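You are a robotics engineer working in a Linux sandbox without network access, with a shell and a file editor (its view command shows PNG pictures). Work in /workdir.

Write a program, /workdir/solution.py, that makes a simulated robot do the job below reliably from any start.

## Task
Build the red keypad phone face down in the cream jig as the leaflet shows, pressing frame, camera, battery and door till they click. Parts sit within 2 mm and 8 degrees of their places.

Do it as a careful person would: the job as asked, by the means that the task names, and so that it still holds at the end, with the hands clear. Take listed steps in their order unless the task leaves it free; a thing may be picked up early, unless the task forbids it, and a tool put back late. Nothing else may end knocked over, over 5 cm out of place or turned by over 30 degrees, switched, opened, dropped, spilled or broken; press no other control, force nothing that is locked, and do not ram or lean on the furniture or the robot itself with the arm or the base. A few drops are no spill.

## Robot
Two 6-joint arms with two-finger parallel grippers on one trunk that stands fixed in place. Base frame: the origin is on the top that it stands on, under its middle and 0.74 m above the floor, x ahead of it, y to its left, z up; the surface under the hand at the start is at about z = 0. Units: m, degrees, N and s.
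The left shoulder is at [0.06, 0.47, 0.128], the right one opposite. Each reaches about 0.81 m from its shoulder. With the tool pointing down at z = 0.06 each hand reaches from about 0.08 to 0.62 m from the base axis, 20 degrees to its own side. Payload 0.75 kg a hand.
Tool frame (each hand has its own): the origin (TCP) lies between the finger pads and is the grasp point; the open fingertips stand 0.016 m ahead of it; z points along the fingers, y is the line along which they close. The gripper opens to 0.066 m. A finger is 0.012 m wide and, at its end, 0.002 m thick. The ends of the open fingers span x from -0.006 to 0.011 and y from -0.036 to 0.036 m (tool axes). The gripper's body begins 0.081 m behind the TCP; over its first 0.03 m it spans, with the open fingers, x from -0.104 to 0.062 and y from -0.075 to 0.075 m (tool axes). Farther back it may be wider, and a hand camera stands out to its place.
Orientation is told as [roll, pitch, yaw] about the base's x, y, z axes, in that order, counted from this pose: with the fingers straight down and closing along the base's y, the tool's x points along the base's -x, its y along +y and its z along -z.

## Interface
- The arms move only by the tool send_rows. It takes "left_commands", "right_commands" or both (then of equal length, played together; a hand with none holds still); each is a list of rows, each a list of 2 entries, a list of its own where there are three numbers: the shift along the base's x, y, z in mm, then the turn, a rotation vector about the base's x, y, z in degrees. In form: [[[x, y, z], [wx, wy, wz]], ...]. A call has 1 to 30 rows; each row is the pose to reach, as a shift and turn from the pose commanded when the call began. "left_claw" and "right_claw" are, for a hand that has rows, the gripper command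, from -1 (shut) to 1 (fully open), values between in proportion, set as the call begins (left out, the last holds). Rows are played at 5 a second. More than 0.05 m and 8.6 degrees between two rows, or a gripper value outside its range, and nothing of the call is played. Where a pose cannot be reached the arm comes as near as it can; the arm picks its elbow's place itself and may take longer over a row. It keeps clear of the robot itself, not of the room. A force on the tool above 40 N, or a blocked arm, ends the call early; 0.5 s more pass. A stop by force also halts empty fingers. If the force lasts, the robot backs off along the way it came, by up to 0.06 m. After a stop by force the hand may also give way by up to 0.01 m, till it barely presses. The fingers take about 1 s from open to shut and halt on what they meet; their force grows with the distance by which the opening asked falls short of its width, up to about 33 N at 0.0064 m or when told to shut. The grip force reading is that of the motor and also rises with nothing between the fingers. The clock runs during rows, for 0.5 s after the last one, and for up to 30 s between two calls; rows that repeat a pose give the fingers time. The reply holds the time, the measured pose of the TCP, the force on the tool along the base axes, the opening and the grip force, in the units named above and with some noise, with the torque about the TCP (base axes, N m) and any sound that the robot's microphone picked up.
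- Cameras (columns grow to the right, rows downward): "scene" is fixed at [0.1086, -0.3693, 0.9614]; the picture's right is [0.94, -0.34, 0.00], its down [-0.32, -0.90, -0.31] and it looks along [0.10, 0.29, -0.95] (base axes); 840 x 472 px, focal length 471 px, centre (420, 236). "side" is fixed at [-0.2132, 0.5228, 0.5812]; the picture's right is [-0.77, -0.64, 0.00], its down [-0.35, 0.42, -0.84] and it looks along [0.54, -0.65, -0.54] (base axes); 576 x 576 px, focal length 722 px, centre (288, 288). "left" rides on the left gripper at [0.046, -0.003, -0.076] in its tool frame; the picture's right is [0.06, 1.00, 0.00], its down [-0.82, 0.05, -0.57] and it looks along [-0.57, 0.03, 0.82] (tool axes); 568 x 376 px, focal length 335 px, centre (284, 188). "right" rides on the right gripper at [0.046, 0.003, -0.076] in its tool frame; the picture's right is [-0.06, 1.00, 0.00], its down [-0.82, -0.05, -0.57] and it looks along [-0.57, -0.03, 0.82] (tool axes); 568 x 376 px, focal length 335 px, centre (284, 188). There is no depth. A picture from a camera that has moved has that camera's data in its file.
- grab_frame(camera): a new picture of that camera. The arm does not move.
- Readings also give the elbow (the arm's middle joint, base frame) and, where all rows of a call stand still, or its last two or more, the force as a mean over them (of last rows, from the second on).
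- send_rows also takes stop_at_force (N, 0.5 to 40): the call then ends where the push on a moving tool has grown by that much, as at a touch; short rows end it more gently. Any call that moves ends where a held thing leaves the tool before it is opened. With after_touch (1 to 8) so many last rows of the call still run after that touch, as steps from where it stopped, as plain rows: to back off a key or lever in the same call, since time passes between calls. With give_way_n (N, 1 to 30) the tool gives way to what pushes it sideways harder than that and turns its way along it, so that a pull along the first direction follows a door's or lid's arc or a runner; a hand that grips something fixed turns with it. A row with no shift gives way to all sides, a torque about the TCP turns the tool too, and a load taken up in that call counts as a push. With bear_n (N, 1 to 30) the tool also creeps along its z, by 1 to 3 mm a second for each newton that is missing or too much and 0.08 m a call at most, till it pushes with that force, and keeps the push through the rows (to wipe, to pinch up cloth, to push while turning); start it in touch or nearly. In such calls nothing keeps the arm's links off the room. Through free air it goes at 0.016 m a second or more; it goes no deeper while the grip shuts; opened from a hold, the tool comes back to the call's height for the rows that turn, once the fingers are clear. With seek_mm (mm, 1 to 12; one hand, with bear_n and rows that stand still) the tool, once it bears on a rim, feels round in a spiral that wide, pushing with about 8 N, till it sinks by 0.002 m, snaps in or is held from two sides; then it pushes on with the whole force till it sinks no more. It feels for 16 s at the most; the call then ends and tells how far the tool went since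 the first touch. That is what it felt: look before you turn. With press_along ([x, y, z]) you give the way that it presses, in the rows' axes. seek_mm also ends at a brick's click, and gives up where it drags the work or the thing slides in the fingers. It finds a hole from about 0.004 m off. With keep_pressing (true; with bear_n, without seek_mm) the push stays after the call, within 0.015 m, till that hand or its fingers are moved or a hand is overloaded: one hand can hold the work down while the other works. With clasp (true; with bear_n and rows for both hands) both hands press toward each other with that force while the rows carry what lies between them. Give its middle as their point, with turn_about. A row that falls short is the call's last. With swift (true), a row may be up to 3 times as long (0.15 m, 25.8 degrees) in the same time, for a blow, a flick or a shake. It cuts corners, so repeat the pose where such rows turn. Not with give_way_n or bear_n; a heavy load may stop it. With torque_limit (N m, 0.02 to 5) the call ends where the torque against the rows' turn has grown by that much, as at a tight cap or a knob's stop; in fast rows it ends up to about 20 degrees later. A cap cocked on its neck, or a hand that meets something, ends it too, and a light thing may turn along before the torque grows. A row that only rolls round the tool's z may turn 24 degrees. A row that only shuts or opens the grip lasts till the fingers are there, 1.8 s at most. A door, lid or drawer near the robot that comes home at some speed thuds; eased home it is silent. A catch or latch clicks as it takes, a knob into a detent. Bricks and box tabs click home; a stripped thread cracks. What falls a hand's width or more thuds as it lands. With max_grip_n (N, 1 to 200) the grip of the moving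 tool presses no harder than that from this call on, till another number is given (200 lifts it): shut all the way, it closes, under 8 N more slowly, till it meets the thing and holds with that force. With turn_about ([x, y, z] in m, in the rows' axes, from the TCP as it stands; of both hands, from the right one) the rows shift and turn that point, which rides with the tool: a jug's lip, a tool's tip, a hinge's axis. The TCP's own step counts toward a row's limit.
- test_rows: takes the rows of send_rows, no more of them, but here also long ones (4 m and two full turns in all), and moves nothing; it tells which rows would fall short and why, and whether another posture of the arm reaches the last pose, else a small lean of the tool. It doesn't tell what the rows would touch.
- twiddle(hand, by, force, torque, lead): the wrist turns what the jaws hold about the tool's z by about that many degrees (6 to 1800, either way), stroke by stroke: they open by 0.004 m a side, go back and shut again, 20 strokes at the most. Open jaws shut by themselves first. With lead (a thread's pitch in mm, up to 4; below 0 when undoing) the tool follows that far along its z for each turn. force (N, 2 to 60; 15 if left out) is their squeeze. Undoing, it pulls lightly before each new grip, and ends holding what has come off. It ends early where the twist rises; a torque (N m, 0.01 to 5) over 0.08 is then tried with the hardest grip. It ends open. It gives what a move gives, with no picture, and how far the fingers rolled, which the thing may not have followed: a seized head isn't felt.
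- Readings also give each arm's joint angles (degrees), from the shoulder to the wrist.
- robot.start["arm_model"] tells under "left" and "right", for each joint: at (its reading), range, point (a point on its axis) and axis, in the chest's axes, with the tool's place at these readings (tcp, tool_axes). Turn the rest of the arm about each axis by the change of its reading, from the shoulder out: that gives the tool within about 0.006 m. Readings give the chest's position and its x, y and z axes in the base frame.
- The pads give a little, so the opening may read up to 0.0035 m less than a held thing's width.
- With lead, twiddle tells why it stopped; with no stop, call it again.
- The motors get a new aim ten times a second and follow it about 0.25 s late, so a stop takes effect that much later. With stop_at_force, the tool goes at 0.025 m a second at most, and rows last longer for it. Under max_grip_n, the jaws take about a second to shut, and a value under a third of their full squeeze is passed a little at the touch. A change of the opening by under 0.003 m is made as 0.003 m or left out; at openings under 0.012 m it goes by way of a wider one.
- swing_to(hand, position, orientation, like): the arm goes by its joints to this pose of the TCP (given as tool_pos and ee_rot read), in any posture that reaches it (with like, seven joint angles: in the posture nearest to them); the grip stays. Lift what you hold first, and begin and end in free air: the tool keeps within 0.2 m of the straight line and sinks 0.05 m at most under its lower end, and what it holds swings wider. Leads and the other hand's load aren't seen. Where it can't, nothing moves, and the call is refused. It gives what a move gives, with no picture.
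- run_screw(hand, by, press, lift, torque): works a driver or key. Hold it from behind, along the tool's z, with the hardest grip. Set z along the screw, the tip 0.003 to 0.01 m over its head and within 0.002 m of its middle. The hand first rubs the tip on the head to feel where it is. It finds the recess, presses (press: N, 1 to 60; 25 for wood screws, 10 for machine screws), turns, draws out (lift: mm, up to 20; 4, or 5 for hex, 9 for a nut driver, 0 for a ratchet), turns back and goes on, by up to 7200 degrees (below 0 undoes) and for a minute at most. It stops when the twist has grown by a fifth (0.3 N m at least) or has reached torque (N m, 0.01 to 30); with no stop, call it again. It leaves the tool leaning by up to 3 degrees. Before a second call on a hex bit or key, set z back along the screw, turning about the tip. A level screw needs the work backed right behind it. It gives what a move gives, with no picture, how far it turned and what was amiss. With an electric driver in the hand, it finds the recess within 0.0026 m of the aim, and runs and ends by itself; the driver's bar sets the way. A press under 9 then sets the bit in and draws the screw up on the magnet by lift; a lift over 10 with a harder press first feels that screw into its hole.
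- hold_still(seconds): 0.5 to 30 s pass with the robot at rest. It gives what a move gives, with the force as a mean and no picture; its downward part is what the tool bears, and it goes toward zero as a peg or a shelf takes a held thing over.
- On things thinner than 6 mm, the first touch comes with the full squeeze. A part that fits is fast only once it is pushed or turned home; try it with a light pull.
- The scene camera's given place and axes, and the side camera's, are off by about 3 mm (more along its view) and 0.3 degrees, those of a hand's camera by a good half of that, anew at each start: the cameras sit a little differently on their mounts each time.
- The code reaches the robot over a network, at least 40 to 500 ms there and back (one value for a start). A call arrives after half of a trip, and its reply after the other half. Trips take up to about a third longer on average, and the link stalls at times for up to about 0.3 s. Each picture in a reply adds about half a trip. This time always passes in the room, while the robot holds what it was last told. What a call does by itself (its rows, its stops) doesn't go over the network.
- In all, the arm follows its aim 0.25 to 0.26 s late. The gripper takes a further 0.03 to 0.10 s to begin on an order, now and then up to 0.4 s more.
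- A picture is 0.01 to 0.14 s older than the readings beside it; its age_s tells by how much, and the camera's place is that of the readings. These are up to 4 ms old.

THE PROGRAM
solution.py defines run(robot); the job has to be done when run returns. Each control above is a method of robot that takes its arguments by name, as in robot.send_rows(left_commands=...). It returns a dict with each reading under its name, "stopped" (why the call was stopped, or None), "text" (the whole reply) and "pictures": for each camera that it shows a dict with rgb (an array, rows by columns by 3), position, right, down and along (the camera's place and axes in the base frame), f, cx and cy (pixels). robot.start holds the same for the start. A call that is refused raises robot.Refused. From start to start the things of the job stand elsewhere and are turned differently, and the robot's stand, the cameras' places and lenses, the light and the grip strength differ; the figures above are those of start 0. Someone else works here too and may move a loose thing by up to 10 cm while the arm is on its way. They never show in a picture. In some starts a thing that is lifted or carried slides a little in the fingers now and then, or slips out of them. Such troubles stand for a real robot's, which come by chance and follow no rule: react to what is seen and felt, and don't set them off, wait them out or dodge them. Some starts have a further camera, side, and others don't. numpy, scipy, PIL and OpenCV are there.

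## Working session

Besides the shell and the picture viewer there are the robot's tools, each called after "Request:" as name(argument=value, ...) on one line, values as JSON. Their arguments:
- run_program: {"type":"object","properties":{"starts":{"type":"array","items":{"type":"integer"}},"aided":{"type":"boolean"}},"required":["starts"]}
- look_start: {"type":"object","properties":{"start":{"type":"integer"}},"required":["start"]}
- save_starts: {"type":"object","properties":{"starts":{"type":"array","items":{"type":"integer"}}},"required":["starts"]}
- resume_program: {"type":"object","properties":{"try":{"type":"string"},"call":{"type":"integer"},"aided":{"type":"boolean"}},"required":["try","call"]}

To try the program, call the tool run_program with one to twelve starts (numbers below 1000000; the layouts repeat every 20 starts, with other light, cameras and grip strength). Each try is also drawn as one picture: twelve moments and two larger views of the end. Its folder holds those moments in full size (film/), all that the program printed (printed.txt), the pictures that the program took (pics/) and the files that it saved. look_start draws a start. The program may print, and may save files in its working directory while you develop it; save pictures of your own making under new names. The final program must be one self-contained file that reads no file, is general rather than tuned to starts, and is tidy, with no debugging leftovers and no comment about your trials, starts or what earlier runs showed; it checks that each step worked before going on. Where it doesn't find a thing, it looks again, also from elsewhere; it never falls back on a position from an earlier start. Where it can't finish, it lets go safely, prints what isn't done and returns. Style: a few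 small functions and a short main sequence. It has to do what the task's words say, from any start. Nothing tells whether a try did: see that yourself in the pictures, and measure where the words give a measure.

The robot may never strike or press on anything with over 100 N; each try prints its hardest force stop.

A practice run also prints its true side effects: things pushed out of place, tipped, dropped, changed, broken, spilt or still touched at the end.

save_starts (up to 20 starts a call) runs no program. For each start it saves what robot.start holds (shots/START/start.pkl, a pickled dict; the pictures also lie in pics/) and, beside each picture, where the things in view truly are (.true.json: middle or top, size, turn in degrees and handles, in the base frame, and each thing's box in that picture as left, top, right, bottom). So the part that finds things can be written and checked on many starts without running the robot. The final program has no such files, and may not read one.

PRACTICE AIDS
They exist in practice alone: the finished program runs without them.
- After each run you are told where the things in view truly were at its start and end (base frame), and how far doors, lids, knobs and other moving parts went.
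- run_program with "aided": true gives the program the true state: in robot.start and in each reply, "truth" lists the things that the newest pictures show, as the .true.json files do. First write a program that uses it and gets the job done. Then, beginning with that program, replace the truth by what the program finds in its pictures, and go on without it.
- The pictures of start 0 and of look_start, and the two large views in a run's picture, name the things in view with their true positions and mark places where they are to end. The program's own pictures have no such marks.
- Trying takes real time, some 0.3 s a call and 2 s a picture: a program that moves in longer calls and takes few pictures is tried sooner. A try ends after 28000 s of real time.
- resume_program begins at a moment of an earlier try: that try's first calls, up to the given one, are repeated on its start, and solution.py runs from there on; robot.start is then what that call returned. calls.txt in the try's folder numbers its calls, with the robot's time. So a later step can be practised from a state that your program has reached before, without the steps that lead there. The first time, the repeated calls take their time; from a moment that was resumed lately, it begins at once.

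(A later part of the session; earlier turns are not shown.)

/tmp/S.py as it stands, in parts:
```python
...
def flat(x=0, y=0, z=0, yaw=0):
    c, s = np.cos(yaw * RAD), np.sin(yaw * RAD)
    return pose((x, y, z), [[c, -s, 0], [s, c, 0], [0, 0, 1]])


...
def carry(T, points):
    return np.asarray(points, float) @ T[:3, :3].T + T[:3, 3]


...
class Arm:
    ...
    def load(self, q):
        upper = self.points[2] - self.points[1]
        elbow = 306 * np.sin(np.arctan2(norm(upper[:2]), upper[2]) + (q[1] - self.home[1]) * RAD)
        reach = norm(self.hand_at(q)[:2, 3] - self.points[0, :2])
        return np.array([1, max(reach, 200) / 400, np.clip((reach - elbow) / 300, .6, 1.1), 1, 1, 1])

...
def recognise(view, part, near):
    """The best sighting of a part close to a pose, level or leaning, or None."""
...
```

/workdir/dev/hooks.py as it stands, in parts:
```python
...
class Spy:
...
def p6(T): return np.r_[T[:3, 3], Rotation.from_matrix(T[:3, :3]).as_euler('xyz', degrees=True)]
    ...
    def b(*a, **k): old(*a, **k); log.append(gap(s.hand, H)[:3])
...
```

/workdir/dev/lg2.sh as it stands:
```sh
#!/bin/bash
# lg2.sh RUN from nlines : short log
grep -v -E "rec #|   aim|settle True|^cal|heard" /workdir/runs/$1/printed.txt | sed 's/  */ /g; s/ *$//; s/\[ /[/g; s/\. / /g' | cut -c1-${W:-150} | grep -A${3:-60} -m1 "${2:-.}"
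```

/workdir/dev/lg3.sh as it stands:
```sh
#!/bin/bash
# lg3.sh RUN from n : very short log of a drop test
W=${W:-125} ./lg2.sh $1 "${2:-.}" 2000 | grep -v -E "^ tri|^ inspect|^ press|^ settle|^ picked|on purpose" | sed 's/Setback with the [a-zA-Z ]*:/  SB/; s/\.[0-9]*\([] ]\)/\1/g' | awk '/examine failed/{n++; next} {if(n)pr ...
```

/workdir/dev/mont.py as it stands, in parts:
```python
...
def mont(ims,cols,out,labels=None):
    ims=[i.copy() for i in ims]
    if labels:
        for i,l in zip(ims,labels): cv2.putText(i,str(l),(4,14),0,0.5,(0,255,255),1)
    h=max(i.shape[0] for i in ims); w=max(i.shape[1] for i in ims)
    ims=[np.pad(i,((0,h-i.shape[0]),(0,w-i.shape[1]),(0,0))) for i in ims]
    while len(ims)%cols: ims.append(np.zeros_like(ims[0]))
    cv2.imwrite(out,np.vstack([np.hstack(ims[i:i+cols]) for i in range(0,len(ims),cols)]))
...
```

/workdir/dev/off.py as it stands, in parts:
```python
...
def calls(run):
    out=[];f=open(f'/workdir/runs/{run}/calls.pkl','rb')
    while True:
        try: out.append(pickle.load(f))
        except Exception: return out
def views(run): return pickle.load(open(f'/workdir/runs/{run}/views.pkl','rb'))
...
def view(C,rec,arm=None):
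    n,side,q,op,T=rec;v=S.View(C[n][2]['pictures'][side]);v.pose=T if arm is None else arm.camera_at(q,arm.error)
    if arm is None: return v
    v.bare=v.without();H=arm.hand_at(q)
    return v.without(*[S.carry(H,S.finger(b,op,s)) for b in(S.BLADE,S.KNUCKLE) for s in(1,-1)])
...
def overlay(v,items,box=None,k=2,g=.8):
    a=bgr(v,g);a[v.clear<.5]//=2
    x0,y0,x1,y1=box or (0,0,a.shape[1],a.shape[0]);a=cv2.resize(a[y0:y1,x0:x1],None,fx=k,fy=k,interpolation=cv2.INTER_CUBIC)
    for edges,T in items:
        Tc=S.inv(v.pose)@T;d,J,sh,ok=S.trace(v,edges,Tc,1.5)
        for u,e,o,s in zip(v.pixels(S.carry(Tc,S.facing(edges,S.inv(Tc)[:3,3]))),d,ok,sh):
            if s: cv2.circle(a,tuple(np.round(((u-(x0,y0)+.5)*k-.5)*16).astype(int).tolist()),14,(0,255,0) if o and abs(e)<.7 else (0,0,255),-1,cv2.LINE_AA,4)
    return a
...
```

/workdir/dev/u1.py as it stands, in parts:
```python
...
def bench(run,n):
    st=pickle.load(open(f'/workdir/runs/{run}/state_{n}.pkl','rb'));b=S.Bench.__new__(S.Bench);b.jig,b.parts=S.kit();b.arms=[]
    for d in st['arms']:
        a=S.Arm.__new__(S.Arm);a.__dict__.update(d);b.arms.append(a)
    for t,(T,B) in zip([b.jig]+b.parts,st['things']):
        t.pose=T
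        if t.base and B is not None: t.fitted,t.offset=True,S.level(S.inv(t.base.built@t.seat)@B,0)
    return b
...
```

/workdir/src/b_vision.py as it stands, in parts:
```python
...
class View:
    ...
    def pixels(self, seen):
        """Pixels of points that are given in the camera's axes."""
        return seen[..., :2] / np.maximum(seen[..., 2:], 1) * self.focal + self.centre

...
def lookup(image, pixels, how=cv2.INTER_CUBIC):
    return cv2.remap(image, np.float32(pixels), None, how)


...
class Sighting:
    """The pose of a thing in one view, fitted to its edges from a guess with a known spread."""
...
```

```bash
cd /workdir/dev; sed -i 's/| head -${3:-70}/| grep -v "^ drag" | sed "s\/ located #[0-9]* [a-zA-Z ]* \\(left\\|right\\) \/ L\/; s\/ f 0 \/ \/" | head -${3:-70}/' lg3.sh; ./lg3.sh 042_start3 . 90; echo; ./lg3.sh 042_start12 . 80
```

```text
 L[116 32 16 -68] true [122 35 16 23 -68 0]
FIT #75 t146 front housing
 L[203 25 16 -68] true [209 28 16 19 -68 0]
DROP #88 display [233 -22 47 -76] true [246 -22 5 25 -46 19]
 L[239 -24 14 -46] true [246 -22 5 25 -46 19]
  SB the fingers missed it
 L[237 -26 15 -46] true [243 -23 6 26 -46 19]
 shoved #140 [247 -9 15 -46]
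 L[237 -24 14 -43] true [244 -21 4 26 -43 21]
FIT #203 t375 display
 L[175 97 16 -68] true [180 100 16 19 -68 0]
DROP #224 keymat [210 61 44 -74] true [214 65 8 20 -73 13]
 L[209 62 13 -73 ] true [214 65 8 20 -73 13]
FIT #271 t487 keymat
 L[147 -319 16 -96] true [154 -317 16 19 -97 0]
FIT #304 t541 microphone
 L[152 -269 15 -96] true [159 -267 16 19 -97 0]
DROP #316 earpiece [167 -247 46 -95] true [170 -220 0 3 -109 0]
 L[164 -222 0 -109] true [170 -220 0 3 -109 0]
FIT #352 t619 earpiece
 L[262 93 16 -67] true [268 96 16 19 -68 0]
FIT #388 t686 circuit board
 L[96 -125 0 132] true [103 -123 0 9 133 0]
 ! #402 send_rows stopped in row 9 (right hand): the held thing left the tool; the commanded pose is now the measured one ['s
  SB stopped in row 9 (right hand): the held thing left the tool; the commanded pose is now the mea
 L[134 -104 0 175] true [141 -102 0 9 175 0]
FIT #449 t784 middle frame
 L[140 -368 14 -96 ] true [148 -366 16 22 -97 0]
DROP #462 camera [206 -237 59 -93] true [214 -234 0 6 -90 0]
(4 looks failed)  L[207 -238 0 -135] true [214 -234 0 6 -90 0]
  SB the fingers missed it
 L[208 -238 -0 -132] true [215 -236 0 6 -90 0]
 shoved #524 [218 -221 -0 -132]
 L[221 -220 0 -130] true [227 -217 0 6 -89 0]
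  SB the fingers missed it
 L[222 -220 0 -128] true [228 -218 0 6 -89 0]
 shoved #569 [222 -200 0 -128]
 L[216 -197 -0 -145] true [222 -194 0 6 -92 0]
  SB the fingers missed it
 L[216 -196 -0 -136] true [222 -194 0 6 -91 0]
 shoved #613 [206 -179 -0 -136]
 L[198 -179 -0 -136] true [205 -177 0 6 -98 0]
  SB the fingers missed it
 L[198 -179 0 -146] true [204 -176 0 6 -98 0]
 shoved #659 [198 -159 0 -146]
 L[193 -157 -0 -174] true [199 -154 0 6 -100 0]
FIT #703 t1179 camera
 L[220 -337 16 -97] true [227 -334 16 19 -96 0]
DROP #715 vibration motor [267 -227 60 -94 ] true [273 -205 0 3 99 180]
(16 looks failed) TROUBLE looked too long for the vibration motor
 L[225 -282 15 -97] true [232 -280 16 21 -96 0]
FIT #824 t1399 loudspeaker
 L[214 -387 16 -96] true [222 -384 16 17 -96 0]
DROP #838 SIM card [249 -328 59 -94] true [256 -326 8 9 -95 0]
 L[249 -328 8 -94] true [256 -326 8 9 -95 0]
FIT #869 t1473 SIM card
 L[297 -340 16 -96 ] true [304 -337 16 21 -96 0]
DROP #882 battery [300 -322 43 -95] true [308 -318 8 29 -96 18]
 L[300 -322 16 -95] true [308 -318 8 29 -96 18]
FIT #923 t1559 battery
 L[429 -53 1 -118] true [436 -49 0 8 -118 0]
FIT #974 t1640 battery door
The phone is built.

 L[181 112 15 -91] true [179 114 16 23 -92 0]
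DROP #65 front housing [214 6 50 -90] true [212 4 8 24 -93 4]
 L[213 2 12 -92 ] true [212 4 8 24 -93 4]
FIT #102 t194 front housing
 L[257 71 16 -91] true [256 72 16 19 -92 0]
DROP #115 display [235 -39 53 -90] true [268 -45 0 3 -92 0]
 L[269 -45 -0 -91] true [268 -45 0 3 -92 0]
  SB the arm does not follow
 L[269 -45 -0 -91] true [268 -45 0 3 -92 0]
 shoved #156 [259 -28 -0 -91]
 L[263 -36 -0 -90] true [262 -36 0 3 -90 0]
  SB the arm does not follow
(1 looks failed)  L[263 -36 -1 -90] true [262 -36 0 3 -90 0]
 shoved #203 [263 -16 -1 -90]
 L[263 -14 -0 -89] true [262 -13 0 3 -90 0]
FIT #239 t432 display
 L[256 146 16 -92] true [258 148 16 19 -92 0]
DROP #254 keymat [241 -2 47 -91] true [241 -11 0 22 -84 26]
 L[242 -12 9 -84 ] true [241 -11 0 22 -84 26]
FIT #307 t542 keymat
 L[182 -253 16 -112] true [182 -252 16 19 -113 0]
DROP #320 microphone [211 -105 51 -97] true [210 -106 16 19 -97 0]
 L[211 -107 16 -96] true [210 -106 16 19 -97 0]
FIT #358 t621 microphone
 L[201 -207 16 -112] true [201 -206 16 19 -113 0]
DROP #370 earpiece [202 -202 41 -110] true [215 -192 8 11 125 0]
 L[215 -193 9 -54] true [215 -192 8 11 125 0]
FIT #404 t691 earpiece
 L[334 106 16 -92] true [337 108 16 19 -92 0]
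 ! #415 send_rows stopped in row 10 (left hand): the held thing left the tool; the commanded pose is now the measured one ['s
  SB stopped in row 10 (left hand): the held thing left the tool; the commanded pose is now the me
(1 looks failed)  L[259 -10 8 -36] true [259 -9 -1 20 -37 15]
FIT #472 t817 circuit board
 L[307 -83 0 -97] true [307 -82 0 9 -97 0]
DROP #492 middle frame [257 -81 42 -92] true [270 -89 0 25 -102 10]
(1 looks failed)  L[270 -90 8 -102 ] true [270 -89 0 25 -102 10]
FIT #537 t929 middle frame
 L[164 -298 16 -112] true [163 -298 16 22 -113 0]
FIT #566 t975 camera
 L[249 -285 16 -112] true [249 -285 16 19 -113 0]
DROP #577 vibration motor [260 -218 49 -106] true [258 -216 8 11 -105 0]
 L[259 -218 8 -102] true [258 -216 8 11 -105 0]
FIT #609 t1042 vibration motor
 L[270 -238 16 -112] true [270 -237 16 21 -113 0]
DROP #621 loudspeaker [203 -53 42 -90] true [194 -42 24 28 -72 0]
 L[195 -43 23 -89] true [194 -42 24 28 -72 0]
FIT #663 t1123 loudspeaker
 L[230 -332 16 -112] true [230 -331 16 17 -113 0]
DROP #678 SIM card [245 -255 53 -104] true [245 -254 8 9 -105 0]
 L[245 -255 8 -104] true [245 -254 8 9 -105 0]
FIT #715 t1203 SIM card
 L[323 -311 16 -112] true [323 -310 16 21 -113 0]
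DROP #726 battery [259 -145 43 -95] true [267 -157 0 5 -118 0]
 L[267 -158 0 -117] true [267 -157 0 5 -118 0]
  SB something is in the fingers' way
 L[267 -157 0 -117] true [267 -157 0 5 -118 0]
 shoved #787 [287 -157 0 -117]
 L[289 -166 0 -112] true [288 -165 0 5 -113 0]
FIT #817 t1358 battery
 L[379 -86 1 -88] true [378 -86 0 8 -88 0]
DROP #834 battery door [265 -79 41 -89] true [276 -85 0 21 -103 10]
(1 looks failed)  L[276 -85 7 -103] true [276 -85 0 21 -103 10]
FIT #884 t1464 battery door
The phone is built.
```

```bash
cd /workdir/dev; grep "rec #\(4[6-9]\|50\)[0-9] camera" ../runs/042_start3/printed.txt | sed 's/  */ /g' | tail -4; cat > u8.py <<'EOF'
# u8.py RUN:name:ns:near : rectified close-ups
from u1 import *
ims=[];labs=[]
for spec in sys.argv[1:]:
    run,name,ns,near=spec.split(':');near=S.flat(*map(float,near.split(',')))
    C=calls(run);V={r[0]:r for r in views(run)};fs=sorted(int(f.split('_')[-1][:-4]) for f in glob.glob(f'/workdir/runs/{run}/state_*.pkl'));b=bench(run,fs[0])
    p=[p for p in b.parts if name in p.name][-1 if name=='door' else 0]
    for n in map(int,ns.split(',')):
        rec=V[n];arm=[a for a in b.arms if a.side==rec[1]][0];v=view(C,rec,arm)
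        s=S.recognise(v,p,near) or S.Sighting(v,p.edges,near,(3,3,2,3,3,3),(6,4,3,2,1.5,1.5));u=v.pixels(s.seen[:3,3]).astype(int)
        print(n,'%.2f'%s.score,p6(s.pose),'body',np.median(S.lookup(v.image,v.pixels(S.carry(s.seen,[(3.2,0,3.9),(0,3.2,3.9),(-3.2,0,3.9),(0,-3.2,3.9)]))[None])[0],0),'out',np.median(S.lookup(v.image,v.pixels(S.carry(s.seen,[(9,0,3.9),(0,9,3.9),(-9,0,3.9),(0,-9,3.9)]))[None])[0],0))
        ims.append(overlay(v,[(p.edges,s.pose)],(u[0]-30,u[1]-30,u[0]+30,u[1]+30),k=5));labs.append(str(n))
mont(ims,4,'a.png',labs)
EOF
python - <<'EOF'
import pickle
V=[r[0] for r in pickle.load(open('/workdir/runs/042_start3/views.pkl','rb'))];print([n for n in V if 448<n<505 or 690<n<704])
EOF
```

```text
 rec #486 camera 0.55 [ 206.72 -236.62 -2.03 0.17 -0.06 -141.19]
 rec #488 camera 0.55 [ 207.9 -237.3 -1.96 0.13 -0.03 -135.19]
 rec #499 camera 0.55 [ 208.48 -238.36 -0.1 0.02 -0.08 -138.97]
 rec #501 camera 0.55 [ 208.65 -238.53 -0.28 -0.01 -0.08 -132.97]
[449, 451, 453, 462, 467, 469, 471, 476, 480, 482, 484, 486, 488, 499, 501, 694, 703]
```

```bash
cd /workdir/dev; python u8.py 042_start3:camera:451,453:140,-368,16,-96 042_start3:camera:486,488,499,501:208,-238,0,-90 042_start3:camera:694,703:254,-135,22,-90 | sed 's/  */ /g'
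```

```text
451 1.00 [ 140.84 -368.43 14.09 0.2 -0.18 -96.23] body [0.31 0.3 0.29] out [0.55 0.44 0.32]
453 1.00 [ 140.89 -368.86 15.9 0.24 0.06 -96.85] body [0.23 0.21 0.21] out [0.44 0.35 0.26]
486 0.55 [ 206.75 -236.75 -1.63 0.11 -0.16 -101.25] body [0.3 0.29 0.29] out [0.37 0.43 0.42]
488 0.55 [ 207.46 -237.6 -0.46 -0.01 0.04 -78. ] body [0.21 0.19 0.2 ] out [0.32 0.38 0.37]
499 0.55 [ 208.83 -238.34 -0.77 -0.08 -0.04 -78.75] body [0.22 0.21 0.22] out [0.3 0.35 0.34]
501 0.55 [ 208.69 -238.5 -0.35 -0.02 0.01 -78. ] body [0.22 0.21 0.21] out [0.33 0.39 0.39]
694 0.55 [ 254.28 -135.69 22.83 -0.02 0.07 -96. ] body [0.12 0.12 0.12] out [0.12 0.11 0.11]
703 0.55 [ 254.56 -135.89 22.83 0.08 0.08 -96. ] body [0.16 0.16 0.16] out [0.14 0.13 0.13]
```

View /workdir/dev/a.png

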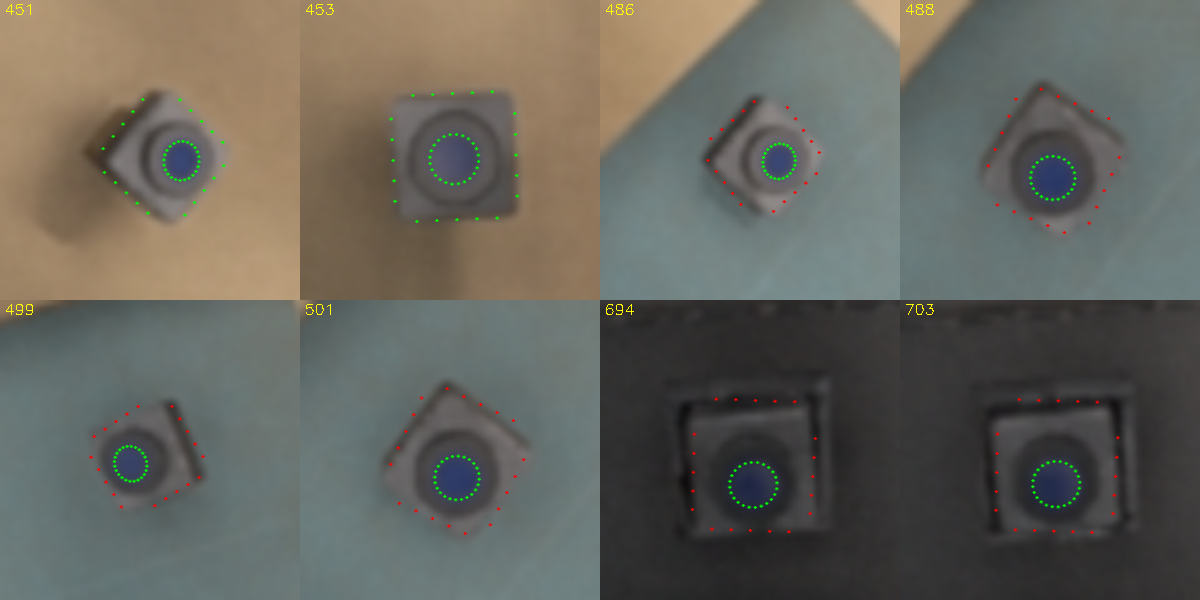

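```bash
cd /workdir; ls; wc -l src/*; cat src/c_parts.py
```

```text
dev
pics
runs
shots
solution.py
src
src_old1
src_old2
src_old3
start0
  111 src/a_geo.py
  161 src/b_vision.py
  109 src/c_parts.py
  286 src/d_arm.py
  498 src/e_task.py
 1165 total


# ---------------------------------------------------------------- the kit
# A thing's origin is the middle of its underside (the jig's: of its top); x points to the phone's top end.

REST, TABLE, JIG_TOP = 16, 0, 12


class Thing:
    def __init__(self, name, size, colour, edges, period=360):
        """The colour is that of its spots; the period is the turn after which it looks the same."""
        self.name, self.size, self.colour, self.period = name, np.array(size, float), colour, period
        self.edges, self.long = np.vstack(edges), size[0] > 20
        self.marks = self.edges if self.long else np.vstack(edges[1:])    # edges that show against any ground
        grid = itertools.product((-1, 0, 1), (-1, 1) if size[0] > 100 else (-1, -.45, .45, 1), [1])
        self.spots = np.array(list(grid)) * self.size * ((.38, .38, 1) if size[1] > 20 else (.11, .11, 1))
        self.base, self.fitted, self.offset = None, False, np.eye(4)      # the offset is its pose on its seat
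        self.pose = self.first = None    # where it was last seen, and where it was first taken from
        self.looks = 0                   # how often it was looked for
        self.post = None                 # its place on the small parts' rest

    @property
    def built(self):
        """Its pose on the jig."""
        return self.base.built @ self.seat @ self.offset if self.base else np.eye(4)

    def corners(self, T):
        return carry(T, np.array(list(itertools.product((-.5, .5), (-.5, .5), (0, 1)))) * self.size)

    def propped(self, T):
        """Whether at T it lies on its own post."""
        return T[2, 3] > REST - 2.5 and (self.first is None or norm(gap(T, self.first)[:2]) < 4)

    def match(self, view, near, radius, sweep=360):
        return search(view, self.edges, near, radius, min(sweep, self.period), self.spots, self.colour)

    def goes(self, base, seat, rim, tips, top, grip=9, click=0):
        """Its seat on another thing, and the height over it at which all is clear of the seat's rim; how
        high on it the fingertips hold it, and how hard; how high its middle is, where they press it; and
        how far it stands proud till it is clicked in."""
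        self.base, self.seat, self.rim, self.click = base, flat(*seat), rim, click
        self.tips, self.top, self.grip = tips, top, grip
        return self


def board_outline(z=1):
    corners = [(-44, -21.4), (47.5, -21.4), (47.5, -16), (53, -16), (53, 16), (47.5, 16), (47.5, 21.4),
               (-44, 21.4), (-44, 16), (-53, 16), (-53, -16), (-44, -16)]
    return [line((*a, z), (*b, z), (1, -1, .45), 0) for a, b in zip(corners, corners[1:] + corners[:1])]


def kit():
    """The jig, and the parts in the leaflet's order."""
    three, gold_edge = (-1, 0, 1), (-1, -.8, -.2)
    pale, gold, yellow = (.6, .61, .59), (.5, .42, .22), (.65, .55, .14)
    jig = Thing("jig", (146, 70, 4), None, [
        panel(0, 0, 0, 146, 70, (-1, -.6, -.3), 5.2),
        *(disc(67.5 * i, 29 * j, 1, 2.85, (1, 0, -1), count=12) for i in (-1, 1) for j in (-1, 1))], 180)
    housing = Thing("front housing", (112, 48, 5), (.3, .11, .1), [
        panel(0, 0, 4.2, 111.8, 47.9, FROM_RED, 5.5, 1.5), panel(21.9, 0, 2.2, 37.9, 30.9, TO_RED),
        *(panel(7.7 * i - 37.6, 11.35 * j + .15, 2.2, 6.25, 10, TO_RED, 1.5) for i in range(5) for j in three)])
    display = Thing("display", (41, 34, 2.7), pale, [
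        panel(0, 0, 2.8, 41, 34, DARKER, 1.5, .3), line((-19, -9, 2.8), (-9, -9, 2.8), (0, .5, 1)),
        line((-7.85, -8, 2.8), (-7.85, 8, 2.8), (0, .5, 1)), line((-9, 9, 2.8), (-19, 9, 2.8), (0, .5, 1))])
    keymat = Thing("keymat", (40, 36.2, 2.7), pale, [
        panel(0, 0, 2.5, 40.2, 36.3, DARKER, 2), disc(14.65, 0, 2.95, 5, (1, 1, .5)),
        *(disc(7.7 * i - 15.65, 11.35 * j, 3.05, 1.3, LIGHTER, count=6) for i in range(4) for j in three)])
    microphone = Thing("microphone", (8, 8, 3), gold, [
        panel(0, 0, 2.85, 8, 8, FROM_BLUE, 1.2, .55), disc(0, 0, 3.2, 2.2, (-1, -.2, 1))], 90)
    earpiece = Thing("earpiece", (7, 12, 3), gold, [
        panel(0, 0, 2.7, 7, 12, (1, .7, .3), 1.2, .45), panel(0, 0, 3.2, 4.7, 8.35, gold_edge, .3)], 180)
    board = Thing("circuit board", (106, 42.8, 2.4), (.25, .37, .28), [
        *board_outline(), panel(22.2, 0, 2.4, 28.15, 38.25, DARKER), panel(-19, 0, 1.9, 14, 16, (0, 1, 0), foot=1),
        panel(-49.5, 0, 2.6, 6.05, 8.1, DARKER)])
    frame = Thing("middle frame", (112, 48, 7), (.17, .17, .18), [
        panel(0, 0, 6.05, 111.8, 47.7, LIGHTER, 5.5, .3), panel(0, 0, 7.5, 29.7, 19.7, DARKER, 2),
        *(panel(3 * i - 5, 2.53 * j, 6.25, 3.3, 1.5, gold_edge, .3) for i in (-1, 1) for j in three),
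        *(disc(26.4, 9.45 + 3.5 * j, 9.3, 1, gold_edge, count=4) for j in three)])
    camera = Thing("camera", (9, 9, 5), (.17, .21, .35), [
        panel(0, 0, 3.9, 9, 9, (1, .3, -1.2), .8, .5), disc(0, 0, 6, 1.76, (1, .7, -1.7), count=24)], 90)
    motor = Thing("vibration motor", (10, 10, 3), yellow, [
        disc(0, 0, 2.85, 4.93, (-.5, -.8, -1), count=20), disc(0, 0, 3.2, 3.32, (-.2, 0, 1))], 0)
    speaker = Thing("loudspeaker", (17.8, 17.8, 4.5), pale, [
        disc(0, 0, 3.5, 8.95, (1, .7, .3), .75, 28), disc(0, 0, 4.6, 6, DARKER, count=24)], 0)
    sim = Thing("SIM card", (25, 15, .8), yellow, [
        panel(0, 0, .8, 25, 15, FROM_GOLD, 2.9, 0), panel(-8.56, 0, .8, 5, 13, FROM_BLUE)])
    battery = Thing("battery", (53, 34, 4.6), pale, [
        panel(-2.35, 0, 4.5, 48.45, 34, DARKER), line((26.5, -16, 4.5), (26.5, 3, 4.5), (1, .6, 0), 0),
        *(panel(25, 9.5 + 3.5 * j, 5, 3.25, 2.35, gold_edge, .4) for j in three)])
    door = Thing("battery door", (112, 48, 7.5), (.48, .21, .19), [
        panel(0, 0, 5.8, 112, 48, FROM_RED, 5.5, 0), disc(42, 0, 6.85, 5.2, (0, -1, -1)),
        disc(42, 0, 6.85, 3.65, LIGHTER), *(panel(3.03 * i - 45.7, -9, 7.45, 1.4, 12, TO_RED, .3) for i in range(5))])
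    for part, post in ((earpiece, (-50, -82)), (microphone, (0, -82)), (camera, (50, -82)), (speaker, (-50, -8)),
                       (motor, (5, -8)), (sim, (55, -8)), (battery, (0, 70))):
        part.post = flat(*post)
    return jig, [
        housing.goes(jig, (0, 0, 0), rim=4, tips=.3, top=4.2, grip=14),
        display.goes(housing, (22, 0, 1.85), rim=2.9, tips=-.9, top=3.3),
        keymat.goes(housing, (-22, 0, 1.75), rim=3, tips=-.6, top=3.5, grip=6),
        microphone.goes(housing, (-49, 0, 1.7), rim=3, tips=-.9, top=3.5),
        earpiece.goes(housing, (49, 0, 1.7), rim=3, tips=-.9, top=3.5),
        board.goes(housing, (0, 0, 5.9), rim=2, tips=-1.1, top=1),
        frame.goes(housing, (0, 0, 4), rim=4.8, tips=1.8, top=6, grip=16, click=1),
        camera.goes(frame, (42, 0, 6), rim=3, tips=-.9, top=6, click=2),
        motor.goes(frame, (-41, 12, 6), rim=3, tips=-.7, top=3),
        speaker.goes(frame, (-41, -9, 6), rim=3, tips=-.5, top=4.6),
        sim.goes(frame, (0, 0, 5.9), rim=2.2, tips=-1.1, top=.6, grip=5),
        battery.goes(frame, (0, 0, 7.4), rim=2.6, tips=-.6, top=4.6, grip=14, click=1.2),
        door.goes(frame, (0, 0, 6), rim=4.3, tips=1.5, top=7.5, grip=14, click=2)]
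```

```bash
cd /workdir; cat src/a_geo.py src/b_vision.py
```

```text
"""Builds the keypad phone in its jig.  Lengths are in mm, poses are 4 x 4 matrices."""
import contextlib
import copy
import functools
import itertools

import cv2
import numpy as np
from scipy.spatial.transform import Rotation

RAD = np.pi / 180


class Trouble(Exception):
    """A step that could not be done."""


class Setback(Exception):
    """Something went amiss that another attempt may mend."""


# ---------------------------------------------------------------- poses

def pose(place=(0, 0, 0), turn=np.eye(3)):
    T = np.eye(4)
    T[:3, :3], T[:3, 3] = turn, place
    return T


def flat(x=0, y=0, z=0, yaw=0):
    c, s = np.cos(yaw * RAD), np.sin(yaw * RAD)
    return pose((x, y, z), [[c, -s, 0], [s, c, 0], [0, 0, 1]])


def nudge(v):
    """Pose from a shift and a rotation vector in degrees."""
    return pose(v[:3], cv2.Rodrigues(np.array(v[3:6], float) * RAD)[0])


def gap(A, B):
    """Shift and rotation vector in degrees that lead from pose B to pose A."""
    turn = Rotation.from_matrix(A[:3, :3] @ B[:3, :3].T).as_rotvec(degrees=True)
    return np.r_[A[:3, 3] - B[:3, 3], turn]


def inv(T):
    return pose(-T[:3, 3] @ T[:3, :3], T[:3, :3].T)


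def carry(T, points):
    return np.asarray(points, float) @ T[:3, :3].T + T[:3, 3]


def heading(T):
    return np.arctan2(T[1, 0], T[0, 0]) / RAD


def raised(T, by):
    return flat(z=by) @ T


def wrap(angle, period=360):
    return (angle + period / 2) % period - period / 2


def norm(v):
    return np.linalg.norm(v, axis=-1)


# ---------------------------------------------------------------- edges of things
# An edge sample is a row: point, height of the point when its side faces the camera,
# direction along the edge (counter-clockwise), and the colour change from inside to outside.

LIGHTER, DARKER = (1, 1, 1), (-1, -1, -1)
FROM_RED, TO_RED, FROM_GOLD, FROM_BLUE = (-1, 1, .3), (1, -.5, -.5), (-.6, -1, .6), (1, .3, -.6)


def samples(points, directions, change, foot=None):
    change = np.tile(np.array(change) / norm(change), (len(points), 1))
    low = points[:, 2] if foot is None else np.full(len(points), foot)
    return np.c_[points, low, directions / norm(directions)[:, None], change]


def line(a, b, change, foot=None, count=None):
    a, b = np.array(a, float), np.array(b, float)
    count = count or max(2, round(norm(b - a) / 1.6))
    steps = (np.arange(count)[:, None] + .5) / count
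    return samples(a + (b - a) * steps, np.tile(b - a, (count, 1)), change, foot)


def disc(x, y, z, radius, change, foot=None, count=16):
    a = (np.arange(count) + .5) * 2 * np.pi / count
    c, s = np.cos(a), np.sin(a)
    return samples(np.c_[x + radius * c, y + radius * s, z + 0 * a], np.c_[-s, c, 0 * a], change, foot)


def panel(x, y, z, length, width, change, corner=.6, foot=None):
    a, b, c = length / 2, width / 2, corner
    sides = [((c - a, -b), (a - c, -b)), ((a, c - b), (a, b - c)), ((a - c, b), (c - a, b)), ((-a, b - c), (-a, c - b))]
    rows = [line((x + p[0], y + p[1], z), (x + q[0], y + q[1], z), change, foot) for p, q in sides]
    if corner > 3:
        ring = disc(x, y, z, corner, change, foot)
        ring[:, :2] += np.sign(ring[:, :2] - (x, y)) * (a - c, b - c)
        rows.append(ring)
    return np.vstack(rows)



def moved(edges, T):
    points = carry(T, edges[:, :3])
    return np.c_[points, edges[:, 3] + points[:, 2] - edges[:, 2], edges[:, 4:7] @ T[:3, :3].T, edges[:, 7:]]


# ---------------------------------------------------------------- seeing

def camera_pose(picture):
    axes = np.transpose([picture["right"], picture["down"], picture["along"]])
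    return pose(1000 * np.array(picture["position"]), Rotation.from_matrix(axes).as_matrix())


class View:
    """A picture, the pose of its camera, and the pixels in which nothing is in the way."""

    def __init__(self, picture):
        self.image = cv2.GaussianBlur(np.asarray(picture["rgb"], "f4") / 255, (0, 0), .5)
        self.focal, self.centre = picture["f"], np.array([picture["cx"], picture["cy"]]) - .5
        self.pose = camera_pose(picture)
        self.clear = np.zeros(self.image.shape[:2], "f4")
        self.clear[3:-3, 3:-3] = 1

    def pixels(self, seen):
        """Pixels of points that are given in the camera's axes."""
        return seen[..., :2] / np.maximum(seen[..., 2:], 1) * self.focal + self.centre

    def without(self, *bodies):
        """This view, blind to what lies behind convex bodies given by their corners."""
        view = copy.copy(self)
        view.clear = self.clear.copy()
        for corners in bodies:
            outline = cv2.convexHull(np.int32(np.round(self.pixels(carry(inv(self.pose), corners)))))
            cv2.fillConvexPoly(view.clear, outline, 0)
            cv2.polylines(view.clear, [outline], True, 0, 5)
        return view


def lookup(image, pixels, how=cv2.INTER_CUBIC):
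    return cv2.remap(image, np.float32(pixels), None, how)


def facing(edges, eye):
    """The edge points as they show from a place: a side that faces it shows its foot."""
    near = (eye[0] - edges[:, 0]) * edges[:, 5] > (eye[1] - edges[:, 1]) * edges[:, 4]
    return np.c_[edges[:, :2], np.where(near, edges[:, 3], edges[:, 2])]


def trace(view, edges, T, reach):
    """Looks across each edge of a thing at T, in the camera's axes, for its colour change.

    Gives the offsets in pixels, their slopes with the thing's pose, and which are shown and found."""
    points = facing(edges, inv(T)[:3, 3])
    seen = carry(T, points)
    at = view.pixels(seen)
    along = view.pixels(carry(T, points + .1 * edges[:, 4:7])) - at
    along /= norm(along)[:, None] + 1e-9
    across = along[:, ::-1] * (-1, 1)
    steps = np.arange(-reach - 1, reach + 1.01, .25)
    strip = at[:, None] + across[:, None] * steps[:, None]
    colours = sum(lookup(view.image, strip + k * along[:, None]) for k in (-.8, 0, .8)) / 3
    level = np.einsum("nsc,nc->ns", colours, edges[:, 7:])
    rise = level[:, 4:] - level[:, :-4]
    a, b, c, steps = rise[:, :-2], rise[:, 1:-1], rise[:, 2:], steps[3:-3]
    merit = b * (b >= a) * (b > c) * np.exp(-(steps / reach) ** 2)
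    best = np.arange(len(edges)), merit.argmax(1)
    offset = steps[best[1]] + np.clip((a - c)[best] / (2 * (a - 2 * b + c)[best] - 1e-9), -.5, .5) / 4
    shown = (lookup(view.clear, at[None], cv2.INTER_LINEAR)[0] > .99) & (seen[:, 2] > 20)
    slope = np.c_[across * view.focal, -np.sum(across * (at - view.centre), 1)] / seen[:, 2:] @ T[:3, :3]
    faint = np.clip(.05 * colours.mean((1, 2)), .006, .015)
    return offset, np.c_[slope, np.cross(points, slope) * RAD], shown, shown & (merit[best] > faint)


def local_gap(A, B):
    return gap(inv(B) @ A, np.eye(4))


class Sighting:
    """The pose of a thing in one view, fitted to its edges from a guess with a known spread."""

    def __init__(self, view, edges, guess, spread, reaches=(4, 3, 2, 1.5, 1.5)):
        start = T = inv(view.pose) @ guess
        prior = np.diag(1. / np.square(spread))
        for reach in reaches:
            offset, slope, shown, found = trace(view, edges, T, reach)
            step = np.zeros(6)
            for _ in range(5):
                weight = found / (1 + ((offset - slope @ step) / max(.5, .3 * reach)) ** 2) ** 2 * 4
                firm, pull = slope.T * weight @ slope, slope.T * weight @ offset
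                step = np.linalg.solve(firm + prior, pull - prior @ local_gap(T, start))
            T = T @ nudge(step)
        self.seen, self.pose = T, view.pose @ T
        self.shown = shown.mean()
        self.score = np.sum(found & (abs(offset - slope @ step) < .7)) / max(shown.sum(), 16)
        ray = inv(T)[:3, 3] / np.ptp(edges[:, :2], axis=0).max()
        doubt = np.diag([.13, .13, .13, .08, .08, .04]) ** 2
        doubt[:3, :3] += np.outer(ray, ray) * .2 ** 2
        soften = np.linalg.inv(np.eye(6) + firm @ doubt)
        self.firm, self.pull = soften @ firm, soften @ (pull - firm @ step)


def adjust(sightings, predict, spread):
    """The unknowns, each about 0 within its spread, with which predict() best gives the sightings."""
    def misses(x):
        return np.array([local_gap(T, s.seen) for T, s in zip(predict(x), sightings)])

    x, prior = np.zeros(len(spread)), np.diag(1. / np.square(spread))
    for _ in range(4):
        miss = misses(x)
        slopes = np.stack([(misses(x + d) - miss) / .01 for d in .01 * np.eye(len(x))], -1)
        firm = prior + sum(J.T @ s.firm @ J for J, s in zip(slopes, sightings))
        pull = sum(J.T @ (s.pull - s.firm @ m) for J, m, s in zip(slopes, miss, sightings))
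        x = x + np.linalg.solve(firm, pull - prior @ x)
    return x


def likeness(view, pixels, colour):
    """1 at the pixels that are hidden or may show that colour in some light or under a sheen, less at the others."""
    due, shown = np.float32(np.log(np.add(colour, .04))), lookup(view.image, pixels, cv2.INTER_LINEAR)
    like = shown.max(-1) > .8
    for sheen in (0, np.maximum(0, shown.min(-1, keepdims=True) - min(colour))):
        off = np.log(shown - sheen + .04) - due
        bright = off.mean(-1, keepdims=True)
        like |= (abs(bright[..., 0]) < .9) & (norm(off - bright) < .15 + .35 * norm(due - due.mean()))
    return .2 + .8 * np.maximum(like, 1 - lookup(view.clear, pixels, cv2.INTER_LINEAR))


def search(view, edges, near, radius, sweep=360, spots=None, colour=None):
    """Slides and turns a thing's edges, and spots of its colour, over the plane of the pose near.
    Gives the best score and pose."""
    size, level = norm(edges[:, :2]).max(), np.median(edges[:, 2])
    eye = (inv(near) @ view.pose)[:3, 3]
    cell = max(norm(eye) / view.focal, size / 45, radius / 250)
    count, rim = int(radius / cell), int(1.3 * size / cell) + 4
    axis = cell * np.arange(-count - rim, count + rim + 1)
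    ground = np.stack([*np.meshgrid(axis, axis), np.full((len(axis),) * 2, level)], -1)
    at = view.pixels(carry(inv(view.pose) @ near, ground))
    blur = .5 * cell * view.focal / norm(eye)
    plan, clear = lookup(cv2.GaussianBlur(view.image, (0, 0), blur), at), lookup(view.clear, at, cv2.INTER_LINEAR)

    @functools.cache
    def response(change, way):
        shade = plan @ np.float32(change)
        gx, gy = cv2.Sobel(shade, -1, 1, 0, scale=1 / 8), cv2.Sobel(shade, -1, 0, 1, scale=1 / 8)
        steep = np.hypot(gx, gy) + 1e-6
        agree = (gx * float(np.cos(way * np.pi / 8)) + gy * float(np.sin(way * np.pi / 8))) / steep
        return cv2.GaussianBlur(agree * agree * agree * steep / (steep + .015) * clear, (0, 0), .6)

    def window(image, point):
        u, v = np.int32(np.clip(np.round(point[:2] / cell), -rim, rim)) + rim
        return image[v:v + 2 * count + 1, u:u + 2 * count + 1]

    edges, like, best = edges[::len(edges) // 250 + 1], colour and likeness(view, at, colour), (-1, near)
    turns = int(sweep * RAD * size / cell / 1.5) + 1
    for yaw in sweep * ((np.arange(turns) + .5) / turns - .5):
        points = carry(flat(yaw=yaw), facing(edges, carry(flat(yaw=-yaw), eye)))
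        points += (eye - points) * (level - points[:, 2:]) / (eye[2] - points[:, 2:])
        ways = np.round((np.arctan2(-edges[:, 4], edges[:, 5]) + yaw * RAD) * 8 / np.pi) % 16
        total = sum(window(response(tuple(c), way), point) for point, way, c in zip(points, ways, edges[:, 7:]))
        if colour:
            total *= sum(window(like, point) for point in carry(flat(yaw=yaw), spots)) / len(spots)
        _, top, _, (u, v) = cv2.minMaxLoc(total / len(edges))
        if top > best[0]:
            best = top, near @ flat(cell * (u - count), cell * (v - count), 0, yaw)
    return best
```

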